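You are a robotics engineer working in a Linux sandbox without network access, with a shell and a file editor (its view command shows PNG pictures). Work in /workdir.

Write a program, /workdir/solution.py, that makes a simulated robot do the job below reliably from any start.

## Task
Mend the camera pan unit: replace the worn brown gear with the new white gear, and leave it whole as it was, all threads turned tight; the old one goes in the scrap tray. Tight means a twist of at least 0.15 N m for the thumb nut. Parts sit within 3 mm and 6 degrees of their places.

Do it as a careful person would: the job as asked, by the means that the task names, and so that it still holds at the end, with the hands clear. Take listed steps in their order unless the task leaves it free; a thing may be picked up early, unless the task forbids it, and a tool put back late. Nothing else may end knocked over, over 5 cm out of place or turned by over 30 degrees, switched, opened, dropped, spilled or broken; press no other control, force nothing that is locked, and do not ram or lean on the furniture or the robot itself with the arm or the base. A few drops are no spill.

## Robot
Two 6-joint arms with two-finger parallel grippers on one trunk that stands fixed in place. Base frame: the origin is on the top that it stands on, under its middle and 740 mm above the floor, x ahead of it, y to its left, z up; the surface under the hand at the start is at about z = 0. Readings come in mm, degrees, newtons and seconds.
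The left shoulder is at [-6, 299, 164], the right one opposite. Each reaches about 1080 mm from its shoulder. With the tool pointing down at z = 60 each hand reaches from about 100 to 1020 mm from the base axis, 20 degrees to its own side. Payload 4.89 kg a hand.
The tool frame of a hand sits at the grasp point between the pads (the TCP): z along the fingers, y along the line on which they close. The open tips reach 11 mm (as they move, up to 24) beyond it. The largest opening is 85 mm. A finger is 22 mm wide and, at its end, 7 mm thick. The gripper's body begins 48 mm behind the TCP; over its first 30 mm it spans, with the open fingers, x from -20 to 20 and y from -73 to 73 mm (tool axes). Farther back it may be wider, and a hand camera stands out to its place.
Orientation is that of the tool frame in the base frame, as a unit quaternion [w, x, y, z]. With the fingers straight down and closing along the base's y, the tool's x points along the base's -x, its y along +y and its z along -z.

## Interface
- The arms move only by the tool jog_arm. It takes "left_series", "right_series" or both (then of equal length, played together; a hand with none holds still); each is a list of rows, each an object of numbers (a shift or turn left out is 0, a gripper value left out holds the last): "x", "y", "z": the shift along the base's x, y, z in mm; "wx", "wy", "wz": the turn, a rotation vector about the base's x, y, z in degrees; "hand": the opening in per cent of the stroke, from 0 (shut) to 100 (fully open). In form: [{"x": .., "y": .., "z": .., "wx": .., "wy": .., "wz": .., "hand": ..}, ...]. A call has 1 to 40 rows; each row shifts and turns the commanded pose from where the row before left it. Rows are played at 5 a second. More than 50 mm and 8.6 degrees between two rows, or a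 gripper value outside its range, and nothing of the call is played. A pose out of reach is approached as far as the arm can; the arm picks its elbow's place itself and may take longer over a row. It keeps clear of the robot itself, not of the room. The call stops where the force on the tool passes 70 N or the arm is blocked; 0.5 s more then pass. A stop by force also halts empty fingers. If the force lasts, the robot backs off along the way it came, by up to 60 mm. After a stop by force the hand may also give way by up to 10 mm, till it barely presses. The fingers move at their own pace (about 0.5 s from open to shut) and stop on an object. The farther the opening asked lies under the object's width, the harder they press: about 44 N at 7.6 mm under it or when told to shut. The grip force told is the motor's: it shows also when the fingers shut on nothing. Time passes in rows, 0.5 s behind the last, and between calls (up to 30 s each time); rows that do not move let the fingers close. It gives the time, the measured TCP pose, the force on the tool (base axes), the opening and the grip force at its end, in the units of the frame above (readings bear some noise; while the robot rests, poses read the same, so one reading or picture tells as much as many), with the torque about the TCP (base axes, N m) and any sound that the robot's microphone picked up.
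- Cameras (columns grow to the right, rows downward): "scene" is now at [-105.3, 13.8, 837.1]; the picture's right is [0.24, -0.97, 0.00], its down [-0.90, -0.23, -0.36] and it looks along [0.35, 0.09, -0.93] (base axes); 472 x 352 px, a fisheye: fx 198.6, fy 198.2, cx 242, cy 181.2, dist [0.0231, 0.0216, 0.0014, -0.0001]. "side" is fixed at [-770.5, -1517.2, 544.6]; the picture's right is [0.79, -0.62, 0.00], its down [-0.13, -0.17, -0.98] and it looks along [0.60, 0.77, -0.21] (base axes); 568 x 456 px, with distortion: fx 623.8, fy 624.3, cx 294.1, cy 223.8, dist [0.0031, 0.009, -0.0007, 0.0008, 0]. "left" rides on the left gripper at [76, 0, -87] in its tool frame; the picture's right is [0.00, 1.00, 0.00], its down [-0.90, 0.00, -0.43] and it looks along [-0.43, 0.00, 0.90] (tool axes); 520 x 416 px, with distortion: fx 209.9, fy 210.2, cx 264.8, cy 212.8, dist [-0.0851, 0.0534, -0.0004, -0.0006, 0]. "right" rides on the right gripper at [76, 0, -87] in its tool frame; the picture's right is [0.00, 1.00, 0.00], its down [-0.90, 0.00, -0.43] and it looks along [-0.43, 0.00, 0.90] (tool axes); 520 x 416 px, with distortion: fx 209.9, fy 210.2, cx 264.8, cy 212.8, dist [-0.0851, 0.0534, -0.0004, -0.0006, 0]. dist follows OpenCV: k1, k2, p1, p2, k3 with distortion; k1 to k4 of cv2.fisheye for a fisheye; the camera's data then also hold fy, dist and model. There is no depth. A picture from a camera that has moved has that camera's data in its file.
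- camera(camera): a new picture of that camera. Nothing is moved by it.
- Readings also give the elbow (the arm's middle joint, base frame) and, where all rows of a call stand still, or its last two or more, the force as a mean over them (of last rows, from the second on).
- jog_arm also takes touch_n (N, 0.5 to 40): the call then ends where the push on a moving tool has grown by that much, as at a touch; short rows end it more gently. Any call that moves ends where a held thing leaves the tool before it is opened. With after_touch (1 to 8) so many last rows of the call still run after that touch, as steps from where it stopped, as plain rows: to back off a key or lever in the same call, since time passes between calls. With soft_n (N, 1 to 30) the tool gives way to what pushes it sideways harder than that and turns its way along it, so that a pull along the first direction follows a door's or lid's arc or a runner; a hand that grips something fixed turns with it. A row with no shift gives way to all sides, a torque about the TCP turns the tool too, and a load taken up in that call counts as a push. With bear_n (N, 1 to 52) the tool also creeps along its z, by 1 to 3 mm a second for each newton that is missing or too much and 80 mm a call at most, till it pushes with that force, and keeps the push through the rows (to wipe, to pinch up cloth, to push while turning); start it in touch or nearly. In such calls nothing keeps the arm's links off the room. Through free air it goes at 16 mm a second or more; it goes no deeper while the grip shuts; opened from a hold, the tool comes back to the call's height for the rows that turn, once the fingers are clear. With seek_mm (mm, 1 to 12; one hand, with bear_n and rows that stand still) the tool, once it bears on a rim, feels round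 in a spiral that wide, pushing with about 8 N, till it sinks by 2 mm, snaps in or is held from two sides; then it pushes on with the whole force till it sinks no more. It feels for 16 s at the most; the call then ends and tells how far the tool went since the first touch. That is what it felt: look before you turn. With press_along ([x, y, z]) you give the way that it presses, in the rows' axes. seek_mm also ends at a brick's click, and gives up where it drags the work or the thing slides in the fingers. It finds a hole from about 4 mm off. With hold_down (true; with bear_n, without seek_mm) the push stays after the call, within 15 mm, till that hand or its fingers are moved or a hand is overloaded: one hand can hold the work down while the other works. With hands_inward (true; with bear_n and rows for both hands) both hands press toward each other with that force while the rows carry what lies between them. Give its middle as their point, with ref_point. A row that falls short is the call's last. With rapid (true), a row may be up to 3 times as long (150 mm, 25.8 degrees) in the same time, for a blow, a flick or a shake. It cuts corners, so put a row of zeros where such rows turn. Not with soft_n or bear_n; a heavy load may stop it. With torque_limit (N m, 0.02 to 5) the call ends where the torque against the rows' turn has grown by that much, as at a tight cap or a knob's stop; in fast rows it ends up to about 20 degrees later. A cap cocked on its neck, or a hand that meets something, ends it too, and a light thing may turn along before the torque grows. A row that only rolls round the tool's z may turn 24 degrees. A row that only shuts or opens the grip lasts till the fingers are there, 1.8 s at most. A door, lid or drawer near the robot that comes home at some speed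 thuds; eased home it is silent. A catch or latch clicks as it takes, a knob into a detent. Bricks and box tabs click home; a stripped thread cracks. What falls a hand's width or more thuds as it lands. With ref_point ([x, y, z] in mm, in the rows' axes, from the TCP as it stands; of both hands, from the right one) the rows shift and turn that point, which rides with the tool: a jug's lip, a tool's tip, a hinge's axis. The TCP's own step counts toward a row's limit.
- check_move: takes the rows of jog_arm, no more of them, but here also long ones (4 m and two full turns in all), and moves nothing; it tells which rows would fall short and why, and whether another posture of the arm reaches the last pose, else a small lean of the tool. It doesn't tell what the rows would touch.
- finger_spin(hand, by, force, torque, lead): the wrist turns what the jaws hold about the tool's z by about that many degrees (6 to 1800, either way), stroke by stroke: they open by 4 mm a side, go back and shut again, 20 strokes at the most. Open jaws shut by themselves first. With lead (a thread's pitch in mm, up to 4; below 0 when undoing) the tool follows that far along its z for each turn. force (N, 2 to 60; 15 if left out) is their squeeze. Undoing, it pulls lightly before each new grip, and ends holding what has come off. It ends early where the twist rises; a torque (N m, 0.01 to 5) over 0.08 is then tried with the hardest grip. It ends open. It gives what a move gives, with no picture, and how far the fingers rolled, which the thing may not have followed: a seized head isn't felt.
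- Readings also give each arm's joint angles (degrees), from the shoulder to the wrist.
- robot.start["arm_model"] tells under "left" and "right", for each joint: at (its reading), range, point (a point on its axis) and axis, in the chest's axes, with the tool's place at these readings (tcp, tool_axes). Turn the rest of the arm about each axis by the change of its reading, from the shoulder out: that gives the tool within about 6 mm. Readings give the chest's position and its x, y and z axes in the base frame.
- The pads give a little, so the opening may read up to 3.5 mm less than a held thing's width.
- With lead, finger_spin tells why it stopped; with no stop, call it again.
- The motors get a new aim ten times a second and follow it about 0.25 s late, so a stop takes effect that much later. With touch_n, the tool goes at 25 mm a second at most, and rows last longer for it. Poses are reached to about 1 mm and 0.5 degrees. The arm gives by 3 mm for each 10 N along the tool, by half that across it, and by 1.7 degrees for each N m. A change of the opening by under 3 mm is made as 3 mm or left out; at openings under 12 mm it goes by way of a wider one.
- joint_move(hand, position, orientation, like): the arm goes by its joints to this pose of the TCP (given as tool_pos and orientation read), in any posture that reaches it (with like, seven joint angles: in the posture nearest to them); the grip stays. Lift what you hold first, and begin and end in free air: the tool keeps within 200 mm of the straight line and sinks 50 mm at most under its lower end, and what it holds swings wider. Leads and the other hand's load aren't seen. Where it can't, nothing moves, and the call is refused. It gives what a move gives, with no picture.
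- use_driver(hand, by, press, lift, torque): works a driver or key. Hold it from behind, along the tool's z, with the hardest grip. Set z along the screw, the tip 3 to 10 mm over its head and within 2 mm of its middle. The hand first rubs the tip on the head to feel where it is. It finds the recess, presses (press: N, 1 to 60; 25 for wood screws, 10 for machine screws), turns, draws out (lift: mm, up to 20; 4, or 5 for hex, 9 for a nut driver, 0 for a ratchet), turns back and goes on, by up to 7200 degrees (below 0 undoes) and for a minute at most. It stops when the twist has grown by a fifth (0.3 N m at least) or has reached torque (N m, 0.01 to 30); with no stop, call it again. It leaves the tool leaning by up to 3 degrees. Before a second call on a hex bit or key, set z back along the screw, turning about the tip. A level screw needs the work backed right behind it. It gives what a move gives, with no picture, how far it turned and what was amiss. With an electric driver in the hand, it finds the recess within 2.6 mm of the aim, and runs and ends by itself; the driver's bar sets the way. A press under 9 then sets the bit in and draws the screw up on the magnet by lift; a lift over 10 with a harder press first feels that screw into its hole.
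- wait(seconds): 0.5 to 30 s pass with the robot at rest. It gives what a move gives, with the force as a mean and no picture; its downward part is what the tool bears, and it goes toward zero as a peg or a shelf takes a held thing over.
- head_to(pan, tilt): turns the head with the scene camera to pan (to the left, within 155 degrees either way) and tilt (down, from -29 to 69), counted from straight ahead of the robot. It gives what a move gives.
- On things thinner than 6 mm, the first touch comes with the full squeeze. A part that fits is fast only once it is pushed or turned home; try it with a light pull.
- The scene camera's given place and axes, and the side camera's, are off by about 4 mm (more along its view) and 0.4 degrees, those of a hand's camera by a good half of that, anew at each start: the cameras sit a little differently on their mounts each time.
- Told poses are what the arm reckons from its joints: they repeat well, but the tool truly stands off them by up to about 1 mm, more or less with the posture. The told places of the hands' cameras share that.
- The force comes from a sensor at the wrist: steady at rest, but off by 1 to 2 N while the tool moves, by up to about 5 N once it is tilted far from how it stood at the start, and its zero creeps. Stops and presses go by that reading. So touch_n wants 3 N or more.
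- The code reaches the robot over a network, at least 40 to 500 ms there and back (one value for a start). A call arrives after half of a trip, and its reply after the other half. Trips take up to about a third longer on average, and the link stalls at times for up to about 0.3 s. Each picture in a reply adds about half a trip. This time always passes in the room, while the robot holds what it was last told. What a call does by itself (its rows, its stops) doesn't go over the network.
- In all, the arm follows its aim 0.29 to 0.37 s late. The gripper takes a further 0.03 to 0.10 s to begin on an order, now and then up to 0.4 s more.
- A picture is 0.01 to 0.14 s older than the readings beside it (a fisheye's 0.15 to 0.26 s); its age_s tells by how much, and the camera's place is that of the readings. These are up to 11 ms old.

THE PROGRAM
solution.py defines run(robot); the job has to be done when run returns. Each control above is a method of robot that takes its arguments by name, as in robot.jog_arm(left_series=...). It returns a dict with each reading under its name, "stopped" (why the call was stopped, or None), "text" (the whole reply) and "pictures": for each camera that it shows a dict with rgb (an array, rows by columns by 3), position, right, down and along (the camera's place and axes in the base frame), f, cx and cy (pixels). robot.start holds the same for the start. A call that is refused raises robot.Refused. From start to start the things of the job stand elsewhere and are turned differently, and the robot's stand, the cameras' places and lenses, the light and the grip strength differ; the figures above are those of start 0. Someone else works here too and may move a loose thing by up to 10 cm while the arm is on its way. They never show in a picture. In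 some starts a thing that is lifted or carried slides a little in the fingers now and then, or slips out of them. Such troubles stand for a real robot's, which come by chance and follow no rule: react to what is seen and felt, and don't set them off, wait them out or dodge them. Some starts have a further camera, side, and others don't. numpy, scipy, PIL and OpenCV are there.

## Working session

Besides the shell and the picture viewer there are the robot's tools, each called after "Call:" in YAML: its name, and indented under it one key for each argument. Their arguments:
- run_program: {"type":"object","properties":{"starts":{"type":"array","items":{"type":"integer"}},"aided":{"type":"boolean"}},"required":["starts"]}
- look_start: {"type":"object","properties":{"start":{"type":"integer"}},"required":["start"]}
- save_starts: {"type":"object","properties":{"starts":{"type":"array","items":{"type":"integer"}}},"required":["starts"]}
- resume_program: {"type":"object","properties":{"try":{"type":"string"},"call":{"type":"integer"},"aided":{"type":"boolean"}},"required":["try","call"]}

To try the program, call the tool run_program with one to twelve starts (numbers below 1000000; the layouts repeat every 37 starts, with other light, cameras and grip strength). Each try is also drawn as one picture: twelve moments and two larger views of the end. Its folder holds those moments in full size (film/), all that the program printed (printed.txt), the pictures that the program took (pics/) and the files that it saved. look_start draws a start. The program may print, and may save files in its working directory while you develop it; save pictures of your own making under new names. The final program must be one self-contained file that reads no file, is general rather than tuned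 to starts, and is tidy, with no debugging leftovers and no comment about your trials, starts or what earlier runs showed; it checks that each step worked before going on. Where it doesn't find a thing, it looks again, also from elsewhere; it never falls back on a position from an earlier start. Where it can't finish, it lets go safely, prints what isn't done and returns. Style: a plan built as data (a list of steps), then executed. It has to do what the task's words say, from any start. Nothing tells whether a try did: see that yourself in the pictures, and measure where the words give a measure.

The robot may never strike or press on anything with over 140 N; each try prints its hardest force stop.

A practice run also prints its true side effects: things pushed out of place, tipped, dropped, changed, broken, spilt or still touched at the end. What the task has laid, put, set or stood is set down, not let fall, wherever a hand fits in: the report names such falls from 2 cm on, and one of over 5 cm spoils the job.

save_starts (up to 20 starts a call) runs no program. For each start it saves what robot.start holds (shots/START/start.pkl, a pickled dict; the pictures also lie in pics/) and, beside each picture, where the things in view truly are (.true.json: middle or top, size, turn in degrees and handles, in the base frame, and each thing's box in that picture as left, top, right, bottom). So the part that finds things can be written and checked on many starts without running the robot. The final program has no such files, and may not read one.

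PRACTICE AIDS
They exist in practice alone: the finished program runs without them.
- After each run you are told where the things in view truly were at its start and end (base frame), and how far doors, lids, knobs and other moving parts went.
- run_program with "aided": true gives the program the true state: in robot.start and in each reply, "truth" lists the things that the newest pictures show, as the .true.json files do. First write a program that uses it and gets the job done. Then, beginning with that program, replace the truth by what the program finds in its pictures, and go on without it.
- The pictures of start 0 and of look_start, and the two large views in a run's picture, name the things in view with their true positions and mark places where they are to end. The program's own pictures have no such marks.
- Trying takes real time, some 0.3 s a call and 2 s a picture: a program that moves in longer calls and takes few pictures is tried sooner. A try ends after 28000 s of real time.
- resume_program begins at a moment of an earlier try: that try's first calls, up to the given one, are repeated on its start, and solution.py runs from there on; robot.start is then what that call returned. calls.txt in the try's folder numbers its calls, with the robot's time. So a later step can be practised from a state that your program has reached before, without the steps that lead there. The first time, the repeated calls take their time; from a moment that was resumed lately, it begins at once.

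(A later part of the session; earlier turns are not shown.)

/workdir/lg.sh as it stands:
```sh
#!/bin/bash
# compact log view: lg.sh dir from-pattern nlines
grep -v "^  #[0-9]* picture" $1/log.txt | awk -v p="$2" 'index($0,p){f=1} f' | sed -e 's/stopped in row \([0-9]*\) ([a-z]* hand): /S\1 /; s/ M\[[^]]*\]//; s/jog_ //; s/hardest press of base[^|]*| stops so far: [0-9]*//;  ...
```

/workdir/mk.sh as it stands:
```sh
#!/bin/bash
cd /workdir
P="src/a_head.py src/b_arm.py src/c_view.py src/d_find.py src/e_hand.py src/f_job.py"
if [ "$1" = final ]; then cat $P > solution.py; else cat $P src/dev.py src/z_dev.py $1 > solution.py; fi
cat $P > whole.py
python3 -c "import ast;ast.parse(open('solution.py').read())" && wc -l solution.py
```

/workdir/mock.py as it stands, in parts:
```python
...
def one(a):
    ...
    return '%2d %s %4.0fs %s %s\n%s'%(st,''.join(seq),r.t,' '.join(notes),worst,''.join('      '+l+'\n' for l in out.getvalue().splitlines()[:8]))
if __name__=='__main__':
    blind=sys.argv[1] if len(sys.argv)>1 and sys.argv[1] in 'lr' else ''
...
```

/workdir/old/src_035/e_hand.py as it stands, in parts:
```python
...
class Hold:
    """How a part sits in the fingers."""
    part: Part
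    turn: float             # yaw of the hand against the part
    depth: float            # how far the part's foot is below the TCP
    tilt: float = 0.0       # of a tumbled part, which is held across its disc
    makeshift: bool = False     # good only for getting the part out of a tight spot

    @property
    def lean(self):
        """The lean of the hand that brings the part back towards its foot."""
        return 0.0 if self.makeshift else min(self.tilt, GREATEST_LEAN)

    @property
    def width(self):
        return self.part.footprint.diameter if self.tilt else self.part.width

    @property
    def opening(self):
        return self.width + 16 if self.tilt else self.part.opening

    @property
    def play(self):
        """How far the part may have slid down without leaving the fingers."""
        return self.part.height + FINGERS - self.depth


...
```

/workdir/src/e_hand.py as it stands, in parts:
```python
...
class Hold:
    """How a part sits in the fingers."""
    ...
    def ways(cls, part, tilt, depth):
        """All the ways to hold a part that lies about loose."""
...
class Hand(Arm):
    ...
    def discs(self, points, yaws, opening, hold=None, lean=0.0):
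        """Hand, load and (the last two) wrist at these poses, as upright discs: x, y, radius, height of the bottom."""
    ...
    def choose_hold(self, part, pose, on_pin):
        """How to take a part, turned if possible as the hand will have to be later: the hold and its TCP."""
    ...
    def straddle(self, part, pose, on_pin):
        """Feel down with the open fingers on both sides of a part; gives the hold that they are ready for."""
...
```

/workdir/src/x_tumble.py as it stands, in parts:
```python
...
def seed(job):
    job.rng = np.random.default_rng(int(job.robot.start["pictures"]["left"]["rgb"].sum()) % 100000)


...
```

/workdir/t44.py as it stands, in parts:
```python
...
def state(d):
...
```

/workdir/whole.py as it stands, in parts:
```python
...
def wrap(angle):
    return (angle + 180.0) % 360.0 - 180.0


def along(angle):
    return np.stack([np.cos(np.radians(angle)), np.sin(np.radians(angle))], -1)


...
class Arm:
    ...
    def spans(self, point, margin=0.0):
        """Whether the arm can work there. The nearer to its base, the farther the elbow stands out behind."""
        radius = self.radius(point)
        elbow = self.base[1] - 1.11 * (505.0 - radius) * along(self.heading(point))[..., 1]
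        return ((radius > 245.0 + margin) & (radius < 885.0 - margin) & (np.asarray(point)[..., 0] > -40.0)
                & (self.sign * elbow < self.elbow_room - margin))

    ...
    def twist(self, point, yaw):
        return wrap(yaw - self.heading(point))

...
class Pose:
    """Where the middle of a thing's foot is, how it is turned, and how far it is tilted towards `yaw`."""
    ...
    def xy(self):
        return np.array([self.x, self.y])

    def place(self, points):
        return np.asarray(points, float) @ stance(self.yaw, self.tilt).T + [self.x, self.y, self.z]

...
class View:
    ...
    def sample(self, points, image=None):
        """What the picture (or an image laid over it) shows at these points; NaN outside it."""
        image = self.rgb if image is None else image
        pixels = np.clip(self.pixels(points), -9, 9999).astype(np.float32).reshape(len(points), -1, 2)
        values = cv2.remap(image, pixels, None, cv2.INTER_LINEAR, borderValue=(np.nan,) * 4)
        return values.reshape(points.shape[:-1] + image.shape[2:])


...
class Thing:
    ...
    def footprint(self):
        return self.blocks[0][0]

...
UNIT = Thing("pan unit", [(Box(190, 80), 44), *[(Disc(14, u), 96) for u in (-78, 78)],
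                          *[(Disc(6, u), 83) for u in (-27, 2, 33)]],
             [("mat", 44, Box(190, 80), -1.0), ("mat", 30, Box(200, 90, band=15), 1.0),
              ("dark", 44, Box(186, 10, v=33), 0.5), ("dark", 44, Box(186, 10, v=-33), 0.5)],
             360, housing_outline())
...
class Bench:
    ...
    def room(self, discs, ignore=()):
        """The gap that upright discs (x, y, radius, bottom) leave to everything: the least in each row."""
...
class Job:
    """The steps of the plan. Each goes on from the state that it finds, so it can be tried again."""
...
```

```bash
cd /workdir && cat > t45.py <<'E'
from t44 import *
d=sys.argv[1]
job,part=state(d); b=job.bench
print({t.name:(round(p.x),round(p.y),round(wrap(p.yaw))) for t,p in b.poses.items()},[t.name for t in b.seated])
for hand in job.hands[:1]:
    def choose(points,yaws,costs,room,*a):
        ds=hand.discs(points,yaws,Hold.ways(part,b.poses[part].tilt,0)[0].opening)
        for i in np.argsort(-room)[:6]:
            ev=set(b.poses)|b.seated
            g={t:b.room(ds[i][:,None],ev-{t}) for t in ev-{part}}
            t=min(g,key=lambda t:g[t].min()); k=g[t].argmin()
            print('   ',hand.side,'yaw %.0f room %.1f'%(wrap(yaws[i]),room[i]-4),points[i].round(),t.name,'disc',k,ds[i][k].round(0),'span',hand.spans(points[i]),'twist %.0f'%hand.twist(points[i],yaws[i]))
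        raise Trouble
    hand.choose=choose
    with contextlib.suppress(Trouble): hand.straddle(part,b.poses[part],False)
E
python3 t45.py runs/035_start36; ls runs/035_start36 | head -3; ls runs/035_start36/film
```

```text
runs/035_start36 |   !! straddle thumb nut at the output end OutOfReach('the le | d thumb nut at the output end (120.77 14.96 yaw -0.00 z 0.0) | checks 0
{'robot': (0, 0, 0), 'pan unit': (172, 108, -147), 'leaflet': (360, 95, -92), 'spares tray': (230, 360, 70), 'scrap tray': (282, -325, 80), 'new white gear': (234, 355, 70), 'study camera': (200, 0, -150), 'thumb nut at the output end': (121, 15, 0), 'thumb nut at the motor end': (248, -147, -120), 'bearing plate': (199, -119, 150), 'spacer': (281, 1, -180), 'brass output gear': (281, -59, -180), 'blue gear': (83, 181, 0), 'worn brown gear': (283, -326, -30)} ['brass output gear', 'blue gear', 'bearing plate', 'new white gear', 'spacer']
    left yaw -40 room -4.4 [126.00  10.00  28.00] pan unit disc 11 [147.00  36.00  16.00  40.00] span True twist 22
    left yaw 140 room -4.4 [126.00  10.00  28.00] pan unit disc 6 [147.00  36.00  16.00  40.00] span True twist -158
    left yaw 150 room -4.4 [127.00  11.00  28.00] bearing plate disc 8 [153.00  56.00  20.00  80.00] span True twist -148
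    left yaw -140 room -4.4 [115.00  10.00  28.00] bearing plate disc 8 [82.00 50.00 20.00 80.00] span True twist -77
    left yaw 130 room -4.6 [125.00  10.00  28.00] robot disc 13 [ 85.00 -24.00  20.00  80.00] span True twist -168
    left yaw -50 room -5.8 [125.00  10.00  28.00] pan unit disc 3 [75.00 69.00 30.00 88.00] span True twist 12
calls.txt
film
film.png
00_0s.png
01_34s.png
02_60s.png
03_158s.png
04_413s.png
05_578s.png
06_767s.png
07_915s.png
08_1151s.png
09_1505s.png
10_1640s.png
11_1883s.png
```

```bash
cd /workdir && cat > mc.py <<'E'
"""How often a part that has been moved or has tumbled cannot be taken (planning only)."""
import mock,whole,sys
from mock import *
def go(st):
    res=collections.Counter(); ex=[]
    rng=np.random.default_rng(st)
    take=Job.take
    def t(self,part):
        b=self.bench
        if part not in b.seated:
            p0=b.poses[part]
            for k in range(60):
                kind='moved' if k<40 or part.period else 'tumbled'
                if kind=='moved':
                    p=Pose(*(p0.xy+rng.uniform(40,100)*along(rng.uniform(0,360))),p0.yaw,0.0); need=3
                else:
                    c=b.poses[UNIT].xy+rng.uniform(0,200)*along(rng.uniform(0,360)); tilt=95 if part.footprint.diameter<30 else 180
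                    p=Pose(*c,rng.uniform(0,360),10.,tilt); need=0
                ds=np.array([[*p.place([u,v,0 if not p.tilt else part.height/2])[:2],r,0] for u,v,r in part.footprint.discs])
                if b.room(ds[None],[part])[0]<need or not 40<p.x<440: continue
                b.poses[part]=p; out='none'
                for h in self.hands:
                    try:
                        hold,pt=h.choose_hold(part,p,False)
                        room=b.room(h.discs(pt[None],np.array([p.yaw+hold.turn]),hold.opening),[part])[0]
                        o='tight' if room<0 else 'proper' if hold.proper else 'makeshift'
                        out=min(out,o,key=['proper','makeshift','tight','none'].index)
                    except Trouble: pass
                res[kind,part.name.split(' at ')[0],out]+=1
                if out=='none':
                    ev=(set(b.poses)|b.seated)-{part}
                    g=sorted((round(b.room(ds[None],(ev|{part})-{x})[0]),x.name[:8]) for x in ev)[:2]
                    ex.append((st,kind,part.name[:8],p.xy.round().tolist(),[bool(h.spans(p.xy)) for h in self.hands],g))
            b.poses[part]=p0
        return take(self,part)
    Job.take=t
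    o=one((st,''))
    return res,ex,o
if __name__=='__main__':
    S=[int(x) for x in sys.argv[1:]] or range(37); R=collections.Counter(); E=[]
    with Pool(2,maxtasksperchild=1) as p:
        for r,e,o in p.imap(go,S):
            R+=r; E+=e
            if 'FAILED' in o: print(o)
    for k in sorted({k[:2] for k in R}):
        n=sum(R[k+(o,)] for o in ['proper','makeshift','tight','none'])
        print(k,n,*['%s %.1f%%'%(o,100*R[k+(o,)]/n) for o in ['proper','makeshift','tight','none']])
    import pickle; pickle.dump(E,open('mc.pkl','wb'))
    import random; random.seed(0)
    for e in random.sample(E,min(len(E),30)): print(e)
E
time python3 mc.py $(seq 0 2 36)
```

```text
('moved', 'bearing plate') 186 proper 76.9% makeshift 16.1% tight 7.0% none 0.0%
('moved', 'blue gear') 276 proper 98.2% makeshift 0.4% tight 1.4% none 0.0%
('moved', 'brass output gear') 216 proper 100.0% makeshift 0.0% tight 0.0% none 0.0%
('moved', 'new white gear') 120 proper 94.2% makeshift 3.3% tight 0.8% none 1.7%
('moved', 'spacer') 489 proper 91.2% makeshift 2.7% tight 5.5% none 0.6%
('moved', 'study camera') 611 proper 90.2% makeshift 6.1% tight 2.9% none 0.8%
('moved', 'thumb nut') 1288 proper 96.7% makeshift 0.5% tight 1.9% none 0.9%
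('tumbled', 'blue gear') 90 proper 80.0% makeshift 5.6% tight 11.1% none 3.3%
('tumbled', 'brass output gear') 91 proper 71.4% makeshift 1.1% tight 14.3% none 13.2%
('tumbled', 'new white gear') 90 proper 75.6% makeshift 1.1% tight 16.7% none 6.7%
('tumbled', 'spacer') 186 proper 47.3% makeshift 21.5% tight 25.3% none 5.9%
('tumbled', 'thumb nut') 335 proper 43.3% makeshift 31.6% tight 12.8% none 12.2%
(22, 'tumbled', 'thumb nu', [121.0, -67.0], [True, True], [(27, 'pan unit'), (47, 'bearing ')])
(24, 'tumbled', 'thumb nu', [71.0, -46.0], [True, True], [(9, 'robot'), (26, 'pan unit')])
(2, 'tumbled', 'brass ou', [221.0, -121.0], [True, True], [(10, 'pan unit'), (13, 'spacer')])
(12, 'tumbled', 'thumb nu', [83.0, 2.0], [True, True], [(5, 'robot'), (96, 'pan unit')])
(28, 'tumbled', 'spacer', [124.0, 49.0], [True, True], [(8, 'pan unit'), (27, 'brass ou')])
(26, 'tumbled', 'thumb nu', [115.0, -55.0], [True, True], [(8, 'pan unit'), (28, 'bearing ')])
(24, 'tumbled', 'brass ou', [78.0, -89.0], [True, True], [(6, 'pan unit'), (33, 'blue gea')])
(16, 'moved', 'thumb nu', [131.0, -332.0], [True, False], [(22, 'robot'), (52, 'spares t')])
(26, 'tumbled', 'thumb nu', [107.0, -28.0], [True, True], [(3, 'pan unit'), (21, 'brass ou')])
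(18, 'tumbled', 'thumb nu', [57.0, -59.0], [True, True], [(20, 'robot'), (39, 'pan unit')])
(30, 'tumbled', 'thumb nu', [130.0, -205.0], [True, False], [(9, 'pan unit'), (26, 'brass ou')])
(8, 'tumbled', 'thumb nu', [288.0, -214.0], [True, True], [(8, 'pan unit'), (25, 'brass ou')])
(28, 'tumbled', 'new whit', [100.0, -8.0], [True, True], [(10, 'robot'), (13, 'pan unit')])
(6, 'tumbled', 'brass ou', [87.0, 51.0], [True, True], [(3, 'robot'), (34, 'pan unit')])
(14, 'tumbled', 'thumb nu', [143.0, 30.0], [False, True], [(5, 'pan unit'), (25, 'bearing ')])
(32, 'tumbled', 'thumb nu', [338.0, 188.0], [True, True], [(9, 'pan unit'), (14, 'leaflet')])
(2, 'moved', 'thumb nu', [398.0, 231.0], [True, True], [(33, 'leaflet'), (187, 'spares t')])
(12, 'tumbled', 'brass ou', [145.0, -46.0], [True, True], [(14, 'pan unit'), (33, 'blue gea')])
(30, 'tumbled', 'new whit', [113.0, -323.0], [True, False], [(4, 'pan unit'), (11, 'robot')])
(6, 'tumbled', 'brass ou', [108.0, -28.0], [True, True], [(13, 'pan unit'), (14, 'robot')])
(16, 'moved', 'thumb nu', [152.0, -352.0], [True, False], [(24, 'robot'), (80, 'spares t')])
(32, 'tumbled', 'brass ou', [439.0, 204.0], [True, True], [(7, 'leaflet'), (76, 'bearing ')])
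(2, 'moved', 'thumb nu', [336.0, 214.0], [True, True], [(14, 'leaflet'), (112, 'thumb nu')])
(18, 'tumbled', 'spacer', [141.0, 5.0], [True, True], [(4, 'pan unit'), (25, 'new whit')])
(26, 'moved', 'thumb nu', [116.0, 332.0], [False, True], [(13, 'robot'), (131, 'thumb nu')])
(30, 'tumbled', 'spacer', [101.0, -307.0], [True, False], [(16, 'pan unit'), (32, 'robot')])
(34, 'moved', 'new whit', [133.0, 339.0], [False, True], [(6, 'spares t'), (9, 'robot')])
(24, 'tumbled', 'thumb nu', [180.0, 0.0], [True, True], [(2, 'pan unit'), (16, 'study ca')])
(16, 'tumbled', 'thumb nu', [273.0, -167.0], [True, True], [(1, 'pan unit'), (4, 'bearing ')])
(8, 'tumbled', 'thumb nu', [319.0, -159.0], [True, True], [(9, 'pan unit'), (29, 'bearing ')])
real	3m26.048s
user	6m29.781s
sys	0m0.973s
```

```bash
cd /workdir && ./mk.sh && python3 mock.py 2>&1 | cut -c1-170 | awk 'NF>0' | head -70
```

```text
1599 solution.py
 0 -rrrrrrrrrrrrrrrrrrr-  479s cal7 plate z18 d162 {'room': ((6.5), [184.0, -107.0, 172.0], 'take off the study camera')}
 1 -rrrrrrrrrrrrrrrrrrr-  462s cal6 plate z18 d164 {'room': ((6.5), [240.0, 102.0, 172.0], 'take off the study camera')}
 2 -lllllllllrlllllllll-  516s cal5 plate z18 d467 cal7 {'room': ((6.5), [138.0, -148.0, 172.0], 'take off the study camera')}
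 3 -lllllllllrlllllllll-  504s cal7 plate z18 d149 cal5 {'room': ((6.5), [219.0, -167.0, 172.0], 'take off the study camera')}
 4 -lllllllllllllllllll-  471s cal7 plate z18 d199 {'room': ((6.5), [236.0, -33.0, 172.0], 'take off the study camera')}
 5 -lllllllllrlllllllll-  512s cal7 plate z18 d134 cal6 {'room': ((6.5), [206.0, -51.0, 172.0], 'take off the study camera')}
 6 -rrrrrrrrlrrrrrrrrrr-  500s cal6 plate z18 d213 cal6 {'room': ((6.5), [195.0, 28.0, 172.0], 'take off the study camera')}
 7 -rrrrrrrrlrrrrrrrrrr-  503s cal6 plate z18 d136 cal7 {'room': ((6.5), [235.0, 9.0, 172.0], 'take off the study camera')}
 8 -lllllllllrlllllllll-  514s cal7 plate z18 d184 cal7 {'room': ((6.5), [237.0, -195.0, 172.0], 'take off the study camera')}
 9 -rrrrrrrrlrrrrrrrrrr-  502s cal6 plate z18 d188 cal7 {'room': ((6.5), [156.0, 0.0, 172.0], 'take off the study camera')}
10 -rrrrrrrrlrrrrrrrrrr-  530s cal7 plate z18 d334 cal7 {'room': ((6.5), [214.0, 76.0, 172.0], 'take off the study camera')}
11 -rrrrrrrrrrrrrrrrrrr-  467s cal7 plate z18 d191 {'room': ((6.5), [232.0, 41.0, 172.0], 'take off the study camera')}
12 -lllllllllllllllllll-  481s cal7 plate z18 d189 {'room': ((6.5), [198.0, -119.0, 172.0], 'take off the study camera')}
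13 -lllllllllrlllllllll-  510s cal7 plate z18 d263 cal7 {'room': ((6.5), [200.0, -64.0, 175.0], 'take off the study camera')}
14 -lllllllllrlllllllll-  522s cal6 plate z18 d210 cal6 {'room': ((6.5), [189.0, -76.0, 172.0], 'take off the study camera')}
15 -rrrrrrrrrrrrrrrrrrr-  466s cal7 plate z18 d176 {'room': ((6.5), [192.0, 1.0, 172.0], 'take off the study camera')}
16 -llllllllrllllllllll-  517s cal7 plate z18 d184 cal7 {'room': ((6.5), [248.0, -24.0, 172.0], 'take off the study camera')}
17 -lllllllllllllllllll-  489s cal6 plate z17 d218 {'room': ((6.5), [156.0, -110.0, 172.0], 'take off the study camera')}
18 -lllllllllrlllllllll-  542s cal7 plate z18 d149 cal7 {'room': ((6.5), [162.0, -67.0, 172.0], 'take off the study camera')}
19 -rrrrrrrrrrrrrrrrrrr-  466s cal6 plate z18 d154 {'room': ((6.5), [176.0, 37.0, 172.0], 'take off the study camera')}
20 -lllllllllllllllllll-  483s cal7 plate z18 d153 {'room': ((6.5), [213.0, 9.0, 172.0], 'take off the study camera')}
21 -rrrrrrrrrrrrrrrrrrr-  481s cal7 plate z18 d202 {'room': ((6.5), [146.0, 66.0, 172.0], 'take off the study camera')}
22 -rrrrrrrrrrrrrrrrrrr-  467s cal6 plate z18 d209 {'room': ((6.5), [218.0, -84.0, 172.0], 'take off the study camera')}
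23 -rrrrrrrrrrrrrrrrrrr-  477s cal7 plate z18 d150 {'room': ((6.5), [319.0, -15.0, 172.0], 'take off the study camera')}
24 -lllllllllrlllllllll-  506s cal5 plate z17 d198 cal6 {'room': ((6.5), [145.0, -69.0, 172.0], 'take off the study camera')}
25 -lllllllllrlllllllll-  520s cal7 plate z18 d144 cal6 {'room': ((6.5), [274.0, -132.0, 172.0], 'take off the study camera')}
26 -rrrrrrrrrlrrrrrrrrr-  526s cal6 plate z18 d206 cal7 {'room': ((6.5), [163.0, -10.0, 172.0], 'take off the study camera')}
      put on the new white gear: the right hand has no room or reach
27 -llllllllrrlllllllll-  543s cal6 plate z17 d132 cal7 {'room': ((1.5), [100.0, 40.0, 24.0], 'take off the blue gear')}
      scrap the worn brown gear: the left hand has no room or reach
28 -lllllllllllllllllll-  492s cal7 plate z18 d187 {'room': ((6.5), [180.0, 54.0, 172.0], 'take off the study camera')}
29 -lllllllllrlllllllll-  502s cal7 plate z18 d183 cal7 {'room': ((6.5), [241.0, -81.0, 172.0], 'take off the study camera')}
30 -lllllllllllllllllll-  489s cal7 plate z18 d214 {'room': ((6.5), [173.0, -260.0, 172.0], 'take off the study camera')}
31 -lllllllllllllllllll-  466s cal7 plate z18 d135 {'room': ((6.5), [175.0, -28.0, 172.0], 'take off the study camera')}
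32 -rrrrrrrrrrrrrrrrrrr-  468s cal7 plate z18 d214 {'room': ((6.5), [284.0, 53.0, 172.0], 'take off the study camera')}
33 -rrrrrrrrrrrrrrrrrrr-  476s cal7 plate z18 d186 {'room': ((6.5), [279.0, 24.0, 172.0], 'take off the study camera')}
34 -rrrrrrrrlrrrrrrrrrr-  513s cal6 plate z18 d223 cal7 {'room': ((6.5), [162.0, 24.0, 172.0], 'take off the study camera')}
35 -llllllllllllllrrlll-  542s cal7 plate z18 d237 cal5 {'room': ((-2.2), [79.0, -101.0, 185.0], 'take off the thumb nut at the motor end')}
      put on the thumb nut at the motor end: the left hand has no room or reach
36 -rrrrrrrrlrrrrrrrrrr-  512s cal7 plate z18 d220 cal6 {'room': ((6.5), [143.0, 91.0, 172.0], 'take off the study camera')}
```

Call:
run_program:
  starts: [200,201,202,203,204,205,206,207,208,209,210,211]
  aided: true

```text
start 200: the program ran to its end; ended at 1384 s after 459 calls; force stops 0; side effects: none; picture: runs/036_start200/film.png
truly, at the start (base frame, mm): pan unit housing middle [193.0, 34.0, 48.0], turned -91.0 degrees; white gear middle [208.0, 227.0, 15.0], turned -104.0 degrees; blue gear middle [193.0, 32.0, 65.0], turned -91.0 degrees; brass output gear middle [192.0, 1.0, 87.0], turned -91.0 degrees; bearing plate middle [193.0, 34.0, 81.0], turned -91.0 degrees; thumb nut middle [193.0, 112.0, 92.0], turned -91.0 degrees; thumb nut middle [192.0, -44.0, 92.0], turned -91.0 degrees; study camera middle [186.0, 1.0, 123.0], turned -91.0 degrees; worn brown gear middle [193.0, 61.0, 57.0], turned -91.0 degrees; pan scrap top [330.0, -328.0, 4.0], turned -88.0 degrees; pan unit leaflet middle [487.0, 99.0, 133.0], turned -77.0 degrees
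truly, at the end (base frame, mm): pan unit housing middle [190.0, 33.0, 48.0], turned -91.0 degrees; white gear middle [190.0, 60.0, 57.0], turned 85.0 degrees; blue gear middle [189.0, 31.0, 65.0], turned -91.0 degrees; brass output gear middle [189.0, 0.0, 87.0], turned -90.0 degrees; bearing plate middle [190.0, 33.0, 80.0], turned -91.0 degrees; thumb nut middle [191.0, 111.0, 92.0], turned -109.0 degrees; thumb nut middle [189.0, -45.0, 92.0], turned -159.0 degrees; study camera middle [183.0, 0.0, 123.0], turned -90.0 degrees; worn brown gear middle [331.0, -327.0, 15.0], turned -150.0 degrees; pan scrap top [330.0, -328.0, 4.0], turned -88.0 degrees
put on the bearing plate: the bearing plate does not go down its pin
put on the bearing plate: the bearing plate slipped out of the fingers
The worn gear is in the scrap tray, and the unit is whole again with the new gear in it.

start 201: the program ran to its end; ended at 1349 s after 438 calls; force stops 0; side effects: none; picture: runs/036_start201/film.png
truly, at the start (base frame, mm): pan unit housing middle [256.0, -56.0, 48.0], turned 104.0 degrees; white gear middle [22.0, -232.0, 15.0], turned 76.0 degrees; blue gear middle [255.0, -54.0, 65.0], turned 104.0 degrees; brass output gear middle [247.0, -24.0, 87.0], turned 104.0 degrees; bearing plate middle [256.0, -56.0, 81.0], turned 104.0 degrees; thumb nut middle [275.0, -131.0, 92.0], turned 104.0 degrees; thumb nut middle [236.0, 20.0, 92.0], turned 104.0 degrees; study camera middle [253.0, -22.0, 123.0], turned 104.0 degrees; worn brown gear middle [262.0, -82.0, 57.0], turned 104.0 degrees; pan scrap top [65.0, 169.0, 4.0], turned -144.0 degrees
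truly, at the end (base frame, mm): pan unit housing middle [254.0, -55.0, 48.0], turned 105.0 degrees; white gear middle [261.0, -81.0, 57.0], turned 101.0 degrees; blue gear middle [253.0, -54.0, 65.0], turned 104.0 degrees; brass output gear middle [245.0, -24.0, 87.0], turned 104.0 degrees; bearing plate middle [254.0, -56.0, 81.0], turned 105.0 degrees; thumb nut middle [274.0, -131.0, 92.0], turned 178.0 degrees; thumb nut middle [234.0, 20.0, 92.0], turned 179.0 degrees; study camera middle [251.0, -22.0, 123.0], turned 105.0 degrees; worn brown gear middle [66.0, 170.0, 15.0], turned 150.0 degrees; pan scrap top [65.0, 169.0, 4.0], turned -144.0 degrees
The worn gear is in the scrap tray, and the unit is whole again with the new gear in it.

start 202: the program ran to its end; ended at 1391 s after 402 calls; force stops 0; side effects: none; picture: runs/036_start202/film.png
truly, at the start (base frame, mm): pan unit housing middle [182.0, -89.0, 48.0], turned -141.0 degrees; white gear middle [213.0, 152.0, 15.0], turned -117.0 degrees; blue gear middle [181.0, -90.0, 65.0], turned -141.0 degrees; brass output gear middle [157.0, -110.0, 87.0], turned -141.0 degrees; orange spacer middle [203.0, -72.0, 72.0], turned -141.0 degrees; bearing plate middle [182.0, -89.0, 81.0], turned -141.0 degrees; thumb nut middle [243.0, -40.0, 92.0], turned -141.0 degrees; thumb nut middle [122.0, -138.0, 92.0], turned -141.0 degrees; study camera middle [153.0, -105.0, 123.0], turned -141.0 degrees; worn brown gear middle [203.0, -72.0, 57.0], turned -141.0 degrees; pan scrap top [245.0, -387.0, 4.0], turned -58.0 degrees; pan unit leaflet middle [491.0, -84.0, 133.0], turned -97.0 degrees; spares tray middle [213.0, 152.0, 9.0], turned -117.0 degrees
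truly, at the end (base frame, mm): pan unit housing middle [181.0, -86.0, 48.0], turned -141.0 degrees; white gear middle [201.0, -69.0, 57.0], turned 42.0 degrees; blue gear middle [179.0, -88.0, 65.0], turned -141.0 degrees; brass output gear middle [155.0, -107.0, 87.0], turned -141.0 degrees; orange spacer middle [201.0, -69.0, 72.0], turned -141.0 degrees; bearing plate middle [181.0, -87.0, 81.0], turned -141.0 degrees; thumb nut middle [241.0, -37.0, 92.0], turned -126.0 degrees; thumb nut middle [120.0, -135.0, 92.0], turned 106.0 degrees; study camera middle [151.0, -103.0, 123.0], turned -141.0 degrees; worn brown gear middle [244.0, -388.0, 15.0], turned -120.0 degrees; pan scrap top [245.0, -387.0, 4.0], turned -58.0 degrees
The worn gear is in the scrap tray, and the unit is whole again with the new gear in it.

start 203: the program ran to its end; ended at 1337 s after 457 calls; force stops 0; side effects: none; picture: runs/036_start203/film.png
truly, at the start (base frame, mm): pan unit housing middle [175.0, -37.0, 48.0], turned -114.0 degrees; white gear middle [192.0, 221.0, 15.0], turned -54.0 degrees; blue gear middle [175.0, -39.0, 65.0], turned -114.0 degrees; brass output gear middle [162.0, -67.0, 87.0], turned -114.0 degrees; orange spacer middle [186.0, -12.0, 72.0], turned -114.0 degrees; bearing plate middle [175.0, -37.0, 81.0], turned -114.0 degrees; thumb nut middle [207.0, 34.0, 92.0], turned -114.0 degrees; thumb nut middle [143.0, -108.0, 92.0], turned -114.0 degrees; study camera middle [156.0, -65.0, 123.0], turned -114.0 degrees; worn brown gear middle [186.0, -12.0, 57.0], turned -114.0 degrees; pan scrap top [250.0, -335.0, 4.0], turned -69.0 degrees; pan unit leaflet middle [475.0, -91.0, 133.0], turned -84.0 degrees; scrap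 tray middle [250.0, -335.0, 9.0], turned -69.0 degrees
truly, at the end (base frame, mm): pan unit housing middle [173.0, -35.0, 48.0], turned -113.0 degrees; white gear middle [184.0, -10.0, 57.0], turned 83.0 degrees; blue gear middle [172.0, -37.0, 65.0], turned -84.0 degrees; brass output gear middle [160.0, -65.0, 87.0], turned -114.0 degrees; orange spacer middle [184.0, -10.0, 72.0], turned -112.0 degrees; bearing plate middle [173.0, -35.0, 81.0], turned -114.0 degrees; thumb nut middle [204.0, 37.0, 92.0], turned -20.0 degrees; thumb nut middle [142.0, -106.0, 92.0], turned -14.0 degrees; study camera middle [155.0, -63.0, 123.0], turned -113.0 degrees; worn brown gear middle [250.0, -336.0, 15.0], turned -120.0 degrees; pan scrap top [250.0, -335.0, 4.0], turned -69.0 degrees
put on the blue gear: the fingers met something on their way down to the blue gear
The worn gear is in the scrap tray, and the unit is whole again with the new gear in it.

start 204: the program ran to its end; ended at 1488 s after 479 calls; force stops 0; side effects: none; picture: runs/036_start204/film.png
truly, at the start (base frame, mm): pan unit housing middle [161.0, 66.0, 48.0], turned -61.0 degrees; white gear middle [233.0, 320.0, 15.0], turned -101.0 degrees; brass output gear middle [176.0, 37.0, 87.0], turned -61.0 degrees; bearing plate middle [161.0, 66.0, 81.0], turned -61.0 degrees; thumb nut middle [123.0, 134.0, 92.0], turned -61.0 degrees; thumb nut middle [198.0, -3.0, 92.0], turned -61.0 degrees; study camera middle [171.0, 34.0, 123.0], turned -61.0 degrees; pan scrap top [213.0, -144.0, 4.0], turned -171.0 degrees; pan unit leaflet middle [485.0, 55.0, 133.0], turned -77.0 degrees
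truly, at the end (base frame, mm): pan unit housing middle [158.0, 63.0, 48.0], turned -62.0 degrees; white gear middle [145.0, 88.0, 57.0], turned 116.0 degrees; brass output gear middle [174.0, 35.0, 87.0], turned -62.0 degrees; bearing plate middle [158.0, 64.0, 80.0], turned -62.0 degrees; thumb nut middle [121.0, 132.0, 92.0], turned 130.0 degrees; thumb nut middle [195.0, -5.0, 92.0], turned 91.0 degrees; study camera middle [168.0, 32.0, 123.0], turned -62.0 degrees; worn brown gear middle [212.0, -144.0, 15.0], turned -91.0 degrees; pan scrap top [213.0, -144.0, 4.0], turned -171.0 degrees
put on the bearing plate: the bearing plate does not go down its pin
put on the bearing plate: the bearing plate does not go down its pin
The worn gear is in the scrap tray, and the unit is whole again with the new gear in it.

start 205: the program ran to its end; ended at 1408 s after 406 calls; force stops 0; side effects: none; picture: runs/036_start205/film.png
truly, at the start (base frame, mm): pan unit housing middle [180.0, 4.0, 48.0], turned 8.0 degrees; white gear middle [152.0, -175.0, 15.0], turned 75.0 degrees; blue gear middle [182.0, 5.0, 65.0], turned 8.0 degrees; brass output gear middle [213.0, 9.0, 87.0], turned 8.0 degrees; bearing plate middle [180.0, 4.0, 81.0], turned 8.0 degrees; thumb nut middle [103.0, -6.0, 92.0], turned 8.0 degrees; thumb nut middle [258.0, 14.0, 92.0], turned 8.0 degrees; study camera middle [214.0, 3.0, 123.0], turned 8.0 degrees; worn brown gear middle [153.0, 1.0, 57.0], turned 8.0 degrees; pan scrap top [15.0, 177.0, 4.0], turned -111.0 degrees
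truly, at the end (base frame, mm): pan unit housing middle [179.0, 9.0, 48.0], turned 7.0 degrees; white gear middle [152.0, 5.0, 57.0], turned 2.0 degrees; blue gear middle [181.0, 8.0, 65.0], turned 7.0 degrees; brass output gear middle [211.0, 12.0, 87.0], turned 7.0 degrees; bearing plate middle [179.0, 8.0, 81.0], turned 7.0 degrees; thumb nut middle [102.0, -1.0, 92.0], turned 132.0 degrees; thumb nut middle [256.0, 18.0, 92.0], turned 14.0 degrees; study camera middle [212.0, 6.0, 123.0], turned 7.0 degrees; worn brown gear middle [15.0, 178.0, 15.0], turned -30.0 degrees; pan scrap top [15.0, 177.0, 4.0], turned -111.0 degrees
The worn gear is in the scrap tray, and the unit is whole again with the new gear in it.

start 206: the program ran to its end; ended at 1456 s after 438 calls; force stops 0; side effects: none; picture: runs/036_start206/film.png
truly, at the start (base frame, mm): pan unit housing middle [178.0, 75.0, 48.0], turned -164.0 degrees; white gear middle [189.0, 253.0, 15.0], turned -75.0 degrees; blue gear middle [176.0, 74.0, 65.0], turned -164.0 degrees; brass output gear middle [146.0, 66.0, 87.0], turned -164.0 degrees; bearing plate middle [178.0, 75.0, 81.0], turned -164.0 degrees; thumb nut middle [253.0, 96.0, 92.0], turned -164.0 degrees; thumb nut middle [103.0, 54.0, 92.0], turned -164.0 degrees; study camera middle [144.0, 72.0, 123.0], turned -164.0 degrees; worn brown gear middle [204.0, 82.0, 57.0], turned -164.0 degrees; pan scrap top [227.0, -192.0, 4.0], turned 46.0 degrees; pan unit leaflet middle [458.0, -66.0, 133.0], turned -97.0 degrees
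truly, at the end (base frame, mm): pan unit housing middle [177.0, 72.0, 48.0], turned -164.0 degrees; white gear middle [203.0, 79.0, 57.0], turned 21.0 degrees; blue gear middle [175.0, 72.0, 65.0], turned -164.0 degrees; brass output gear middle [145.0, 63.0, 87.0], turned -159.0 degrees; bearing plate middle [177.0, 72.0, 81.0], turned -164.0 degrees; thumb nut middle [252.0, 94.0, 92.0], turned -69.0 degrees; thumb nut middle [102.0, 50.0, 92.0], turned 51.0 degrees; study camera middle [143.0, 69.0, 123.0], turned -164.0 degrees; worn brown gear middle [228.0, -192.0, 15.0], turned 150.0 degrees; pan scrap top [227.0, -192.0, 4.0], turned 46.0 degrees
take off the spacer: the spacer slipped out of the fingers
The worn gear is in the scrap tray, and the unit is whole again with the new gear in it.

start 207: the program ran to its end; ended at 1288 s after 404 calls; force stops 0; side effects: none; picture: runs/036_start207/film.png
truly, at the start (base frame, mm): pan unit housing middle [243.0, -62.0, 48.0], turned -138.0 degrees; white gear middle [119.0, 226.0, 15.0], turned -127.0 degrees; blue gear middle [242.0, -63.0, 65.0], turned -138.0 degrees; brass output gear middle [219.0, -84.0, 87.0], turned -138.0 degrees; bearing plate middle [243.0, -62.0, 81.0], turned -138.0 degrees; thumb nut middle [301.0, -10.0, 92.0], turned -138.0 degrees; thumb nut middle [185.0, -114.0, 92.0], turned -138.0 degrees; study camera middle [215.0, -79.0, 123.0], turned -138.0 degrees; worn brown gear middle [263.0, -44.0, 57.0], turned -138.0 degrees; pan scrap top [251.0, -252.0, 4.0], turned -92.0 degrees; pan unit leaflet middle [504.0, 72.0, 133.0], turned -95.0 degrees
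truly, at the end (base frame, mm): pan unit housing middle [242.0, -63.0, 48.0], turned -138.0 degrees; white gear middle [262.0, -46.0, 57.0], turned 69.0 degrees; blue gear middle [240.0, -65.0, 65.0], turned -138.0 degrees; brass output gear middle [217.0, -85.0, 87.0], turned -138.0 degrees; bearing plate middle [242.0, -63.0, 80.0], turned -138.0 degrees; thumb nut middle [300.0, -12.0, 92.0], turned 167.0 degrees; thumb nut middle [184.0, -115.0, 92.0], turned 136.0 degrees; study camera middle [213.0, -81.0, 123.0], turned -138.0 degrees; worn brown gear middle [250.0, -252.0, 15.0], turned 180.0 degrees; pan scrap top [251.0, -252.0, 4.0], turned -92.0 degrees
The worn gear is in the scrap tray, and the unit is whole again with the new gear in it.

start 208: the program ran to its end; ended at 1282 s after 404 calls; force stops 0; side effects: none; picture: runs/036_start208/film.png
truly, at the start (base frame, mm): pan unit housing middle [314.0, 18.0, 48.0], turned -82.0 degrees; white gear middle [318.0, 254.0, 15.0], turned -82.0 degrees; blue gear middle [314.0, 16.0, 65.0], turned -82.0 degrees; brass output gear middle [319.0, -15.0, 87.0], turned -82.0 degrees; bearing plate middle [314.0, 18.0, 81.0], turned -82.0 degrees; thumb nut middle [303.0, 95.0, 92.0], turned -82.0 degrees; thumb nut middle [326.0, -59.0, 92.0], turned -82.0 degrees; study camera middle [313.0, -16.0, 123.0], turned -82.0 degrees; worn brown gear middle [310.0, 44.0, 57.0], turned -82.0 degrees; pan scrap top [191.0, -207.0, 4.0], turned -23.0 degrees; pan unit leaflet middle [503.0, -86.0, 133.0], turned -95.0 degrees; spares tray middle [318.0, 254.0, 9.0], turned -82.0 degrees
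truly, at the end (base frame, mm): pan unit housing middle [311.0, 16.0, 48.0], turned -82.0 degrees; white gear middle [308.0, 43.0, 57.0], turned 95.0 degrees; blue gear middle [311.0, 14.0, 65.0], turned -83.0 degrees; brass output gear middle [316.0, -16.0, 87.0], turned -82.0 degrees; bearing plate middle [311.0, 17.0, 80.0], turned -82.0 degrees; thumb nut middle [301.0, 93.0, 92.0], turned -101.0 degrees; thumb nut middle [322.0, -61.0, 92.0], turned -59.0 degrees; study camera middle [310.0, -17.0, 123.0], turned -82.0 degrees; worn brown gear middle [193.0, -208.0, 15.0], turned -90.0 degrees; pan scrap top [191.0, -207.0, 4.0], turned -23.0 degrees
The worn gear is in the scrap tray, and the unit is whole again with the new gear in it.

start 209: the program ran to its end; ended at 1354 s after 439 calls; force stops 0; side effects: none; picture: runs/036_start209/film.png
truly, at the start (base frame, mm): pan unit housing middle [139.0, -37.0, 48.0], turned -79.0 degrees; white gear middle [141.0, 226.0, 15.0], turned -50.0 degrees; blue gear middle [140.0, -39.0, 65.0], turned -79.0 degrees; brass output gear middle [146.0, -70.0, 87.0], turned -79.0 degrees; bearing plate middle [139.0, -37.0, 81.0], turned -79.0 degrees; thumb nut middle [125.0, 39.0, 92.0], turned -79.0 degrees; study camera middle [140.0, -71.0, 123.0], turned -79.0 degrees; pan scrap top [238.0, -289.0, 4.0], turned -74.0 degrees; pan unit leaflet middle [465.0, -72.0, 133.0], turned -92.0 degrees
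truly, at the end (base frame, mm): pan unit housing middle [138.0, -36.0, 48.0], turned -79.0 degrees; blue gear middle [138.0, -38.0, 65.0], turned -79.0 degrees; brass output gear middle [145.0, -69.0, 87.0], turned -79.0 degrees; bearing plate middle [138.0, -37.0, 81.0], turned -79.0 degrees; thumb nut middle [124.0, 41.0, 92.0], turned -157.0 degrees; thumb nut middle [153.0, -113.0, 92.0], turned 95.0 degrees; study camera middle [139.0, -70.0, 123.0], turned -80.0 degrees; worn brown gear middle [238.0, -288.0, 15.0], turned -91.0 degrees; pan scrap top [238.0, -289.0, 4.0], turned -74.0 degrees
take off the blue gear: the fingers met something on their way down to the blue gear
take off the blue gear: the fingers met something on their way down to the blue gear
The worn gear is in the scrap tray, and the unit is whole again with the new gear in it.

start 210: the program ran to its end; ended at 1500 s after 539 calls; force stops 0; side effects: none; picture: runs/036_start210/film.png
truly, at the start (base frame, mm): pan unit housing middle [248.0, -112.0, 48.0], turned -38.0 degrees; white gear middle [228.0, 160.0, 15.0], turned -110.0 degrees; blue gear middle [249.0, -113.0, 65.0], turned -38.0 degrees; brass output gear middle [274.0, -132.0, 87.0], turned -38.0 degrees; bearing plate middle [248.0, -112.0, 81.0], turned -38.0 degrees; thumb nut middle [186.0, -64.0, 92.0], turned -38.0 degrees; thumb nut middle [310.0, -160.0, 92.0], turned -38.0 degrees; study camera middle [270.0, -137.0, 123.0], turned -38.0 degrees; worn brown gear middle [226.0, -96.0, 57.0], turned -38.0 degrees; pan scrap top [249.0, -440.0, 4.0], turned -118.0 degrees; pan unit leaflet middle [473.0, -222.0, 133.0], turned -89.0 degrees; spares tray middle [228.0, 160.0,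 9.0], turned -110.0 degrees; scrap tray middle [249.0, -440.0, 9.0], turned -118.0 degrees
truly, at the end (base frame, mm): pan unit housing middle [245.0, -116.0, 48.0], turned -38.0 degrees; blue gear middle [246.0, -117.0, 65.0], turned -38.0 degrees; brass output gear middle [271.0, -136.0, 87.0], turned -33.0 degrees; bearing plate middle [245.0, -116.0, 81.0], turned -38.0 degrees; thumb nut middle [183.0, -68.0, 92.0], turned -45.0 degrees; thumb nut middle [307.0, -163.0, 92.0], turned 64.0 degrees; study camera middle [267.0, -140.0, 123.0], turned -38.0 degrees; worn brown gear middle [250.0, -440.0, 15.0], turned -60.0 degrees; pan scrap top [249.0, -440.0, 4.0], turned -118.0 degrees
take off the blue gear: the fingers met something on their way down to the blue gear
scrap the worn brown gear: the right hand has no room or reach
put on the new white gear: the fingers did not close on the new white gear
put on the bearing plate: the bearing plate does not go down its pin
The worn gear is in the scrap tray, and the unit is whole again with the new gear in it.

start 211: the program ran to its end; ended at 1408 s after 441 calls; force stops 0; side effects: none; picture: runs/036_start211/film.png
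truly, at the start (base frame, mm): pan unit housing middle [157.0, 22.0, 48.0], turned -79.0 degrees; white gear middle [327.0, 304.0, 15.0], turned -113.0 degrees; blue gear middle [158.0, 20.0, 65.0], turned -79.0 degrees; brass output gear middle [164.0, -10.0, 87.0], turned -79.0 degrees; bearing plate middle [157.0, 22.0, 81.0], turned -79.0 degrees; thumb nut middle [142.0, 99.0, 92.0], turned -79.0 degrees; thumb nut middle [173.0, -54.0, 92.0], turned -79.0 degrees; study camera middle [158.0, -11.0, 123.0], turned -79.0 degrees; worn brown gear middle [152.0, 49.0, 57.0], turned -79.0 degrees; pan scrap top [179.0, -195.0, 4.0], turned -131.0 degrees; pan unit leaflet middle [412.0, -36.0, 133.0], turned -97.0 degrees; spares tray middle [327.0, 304.0, 9.0], turned -113.0 degrees
truly, at the end (base frame, mm): pan unit housing middle [155.0, 21.0, 48.0], turned -79.0 degrees; white gear middle [151.0, 47.0, 57.0], turned 93.0 degrees; blue gear middle [156.0, 18.0, 65.0], turned -73.0 degrees; brass output gear middle [162.0, -12.0, 87.0], turned -79.0 degrees; bearing plate middle [156.0, 21.0, 80.0], turned -79.0 degrees; thumb nut middle [141.0, 97.0, 92.0], turned -127.0 degrees; thumb nut middle [170.0, -56.0, 92.0], turned -60.0 degrees; study camera middle [156.0, -13.0, 123.0], turned -79.0 degrees; worn brown gear middle [181.0, -194.0, 15.0], turned -119.0 degrees; pan scrap top [179.0, -195.0, 4.0], turned -131.0 degrees
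The worn gear is in the scrap tray, and the unit is whole again with the new gear in it.
```

```bash
cd /workdir && ./lg.sh runs/036_start209 "== take_off blue" 42 170; echo; ./lg.sh runs/036_start203 "== put_on blue" 22 170
```

```text
== take_off blue gear
== take blue gear
  #130 562s l [212.9, -23.1, 175.3] yaw 10.7 F[0.2, -0.4, 0.5] w30.0  
     match (138.68 -36.94 yaw -79.57 z 0.0) score 0.94
     outline (138.62 -36.79 yaw -79.70 z 0.0) share 1.00
   > find pan unit (138.62 -36.79 yaw -79.70 z 0.0)
     T pan unit housing [139.0, -37.0, 48.0] -79.0 0 [0.0, 96.0]
  #133 566s l [138.8, -38.7, 185.6] yaw -79.6 F[0.5, -0.2, 0.1] w30.0  
  #134 571s l [139.0, -38.7, 87.2] yaw -79.4 F[-0.2, -0.6, 0.5] w30.0 {'touch_n': 5.0} 
  !! straddle blue gear Trouble('the fingers met something on their way down to the blue gear')
  !! take blue gear Trouble('the fingers met something on their way down to the blue gear')
  !! take_off blue gear Trouble('the fingers met something on their way down to the blue gear')
== recover 
  #135 572s l [139.0, -38.7, 87.1] yaw -79.4 F[0.2, -0.2, 0.7] w43.9  
  #136 574s l [138.5, -38.5, 185.0] yaw -79.4 F[0.2, -0.4, 0.3] w43.9  
== take_off blue gear
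== take blue gear
  #138 577s l [213.1, -23.5, 175.8] yaw 10.2 F[0.0, -0.1, 0.5] w43.9  
     match (138.62 -36.79 yaw -79.70 z 0.0) score 0.94
     outline (138.38 -36.85 yaw -79.72 z 0.0) share 0.98
   > find pan unit (138.38 -36.85 yaw -79.72 z 0.0)
     T pan unit housing [139.0, -37.0, 48.0] -79.0 0 [0.0, 96.0]
  #141 581s l [138.7, -38.4, 186.2] yaw -79.4 F[0.2, -0.3, 0.4] w30.0  
  #142 586s l [138.7, -38.9, 87.4] yaw -79.4 F[0.5, -0.4, 0.9] w30.0 {'touch_n': 5.0} 
  !! straddle blue gear Trouble('the fingers met something on their way down to the blue gear')
  !! take blue gear Trouble('the fingers met something on their way down to the blue gear')
  !! take_off blue gear Trouble('the fingers met something on their way down to the blue gear')
== recover 
  #143 588s l [138.7, -38.9, 87.2] yaw -80.0 F[-0.1, -0.4, 0.9] w43.9  
  #144 589s l [138.3, -38.5, 186.1] yaw -80.0 F[0.1, -0.3, 0.4] w43.9  
== take_off blue gear
== take blue gear
  #146 593s l [213.3, -23.2, 175.4] yaw 10.1 F[-0.3, -0.6, 0.3] w43.9  
     match (138.38 -36.85 yaw -79.72 z 0.0) score 0.94
     outline (138.39 -36.83 yaw -79.51 z 0.0) share 0.98
   > find pan unit (138.39 -36.83 yaw -79.51 z 0.0)
     T pan unit housing [139.0, -37.0, 48.0] -79.0 0 [0.0, 96.0]
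  #149 596s l [138.7, -38.8, 185.3] yaw -79.4 F[0.4, -0.3, 0.6] w30.0  
  #150 602s l [138.8, -39.0, 86.2] yaw -79.4 F[-0.2, -0.5, 0.5] w30.0 {'touch_n': 5.0} 
   > straddle blue gear (0.0, 31.5, 0.0, True, 0.0)
  #151 603s l [138.8, -39.0, 86.1] yaw -79.4 F[-0.2, -0.4, 0.8] w12.5  
  #152 605s l [138.9, -38.7, 118.2] yaw -79.4 F[0.3, -0.4, -0.1] w12.5  

== put_on blue gear
== withdraw 
  #222 679s r [299.5, -100.0, 479.7] yaw 50.1 F[0.2, 0.5, -1.9] w30.0  
  #223 682s r [63.2, -146.0, 679.5] yaw 60.0 F[1.2, 1.1, -1.2] w30.0  
  #224 684s l [299.3, 100.2, 479.9] yaw -50.1 F[-0.7, -0.4, 0.4] w30.0  
  #226 686s l [243.5, -66.6, 175.5] yaw -24.0 F[-1.0, -0.1, 0.9] w30.0  
     match (174.78 -35.97 yaw -113.82 z 0.0) score 0.94
     outline (174.18 -36.08 yaw -113.88 z 0.0) share 0.99
   > find pan unit (174.18 -36.08 yaw -113.88 z 0.0)
     T pan unit housing [174.0, -36.0, 48.0] -114.0 0 [0.0, 96.0]
== take blue gear
  #229 688s l [367.0, -38.0, 185.8] yaw -30.0 F[-0.5, -1.1, -0.3] w30.0  
  #230 689s l [365.6, -37.9, 135.3] yaw -29.9 F[0.3, 0.4, 0.5] w30.0  
     match (301.60 -0.30 yaw 29.91 z 0.0) score 1.00
     share blue 0.09
     share red 0.00
     outline (301.34 0.05 yaw 29.91 z 0.0) share 1.00
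   > find blue gear (301.34 0.05 yaw 29.91 z 0.0)
     T blue gear [302.0, 0.0, 11.0] 30.0 0 [0.0, 22.0]
  #233 690s l [365.7, -38.0, 186.2] yaw -29.9 F[-0.8, -0.5, 0.3] w30.0  
  #234 693s l [301.6, 0.9, 185.4] yaw 30.0 F[-0.6, -1.7, 0.3] w30.0  
  #235 700s l [301.5, -0.1, 39.5] yaw 29.9 F[-0.5, 0.0, 1.7] w30.0 {'touch_n': 5.0} S35 TOUCH
```

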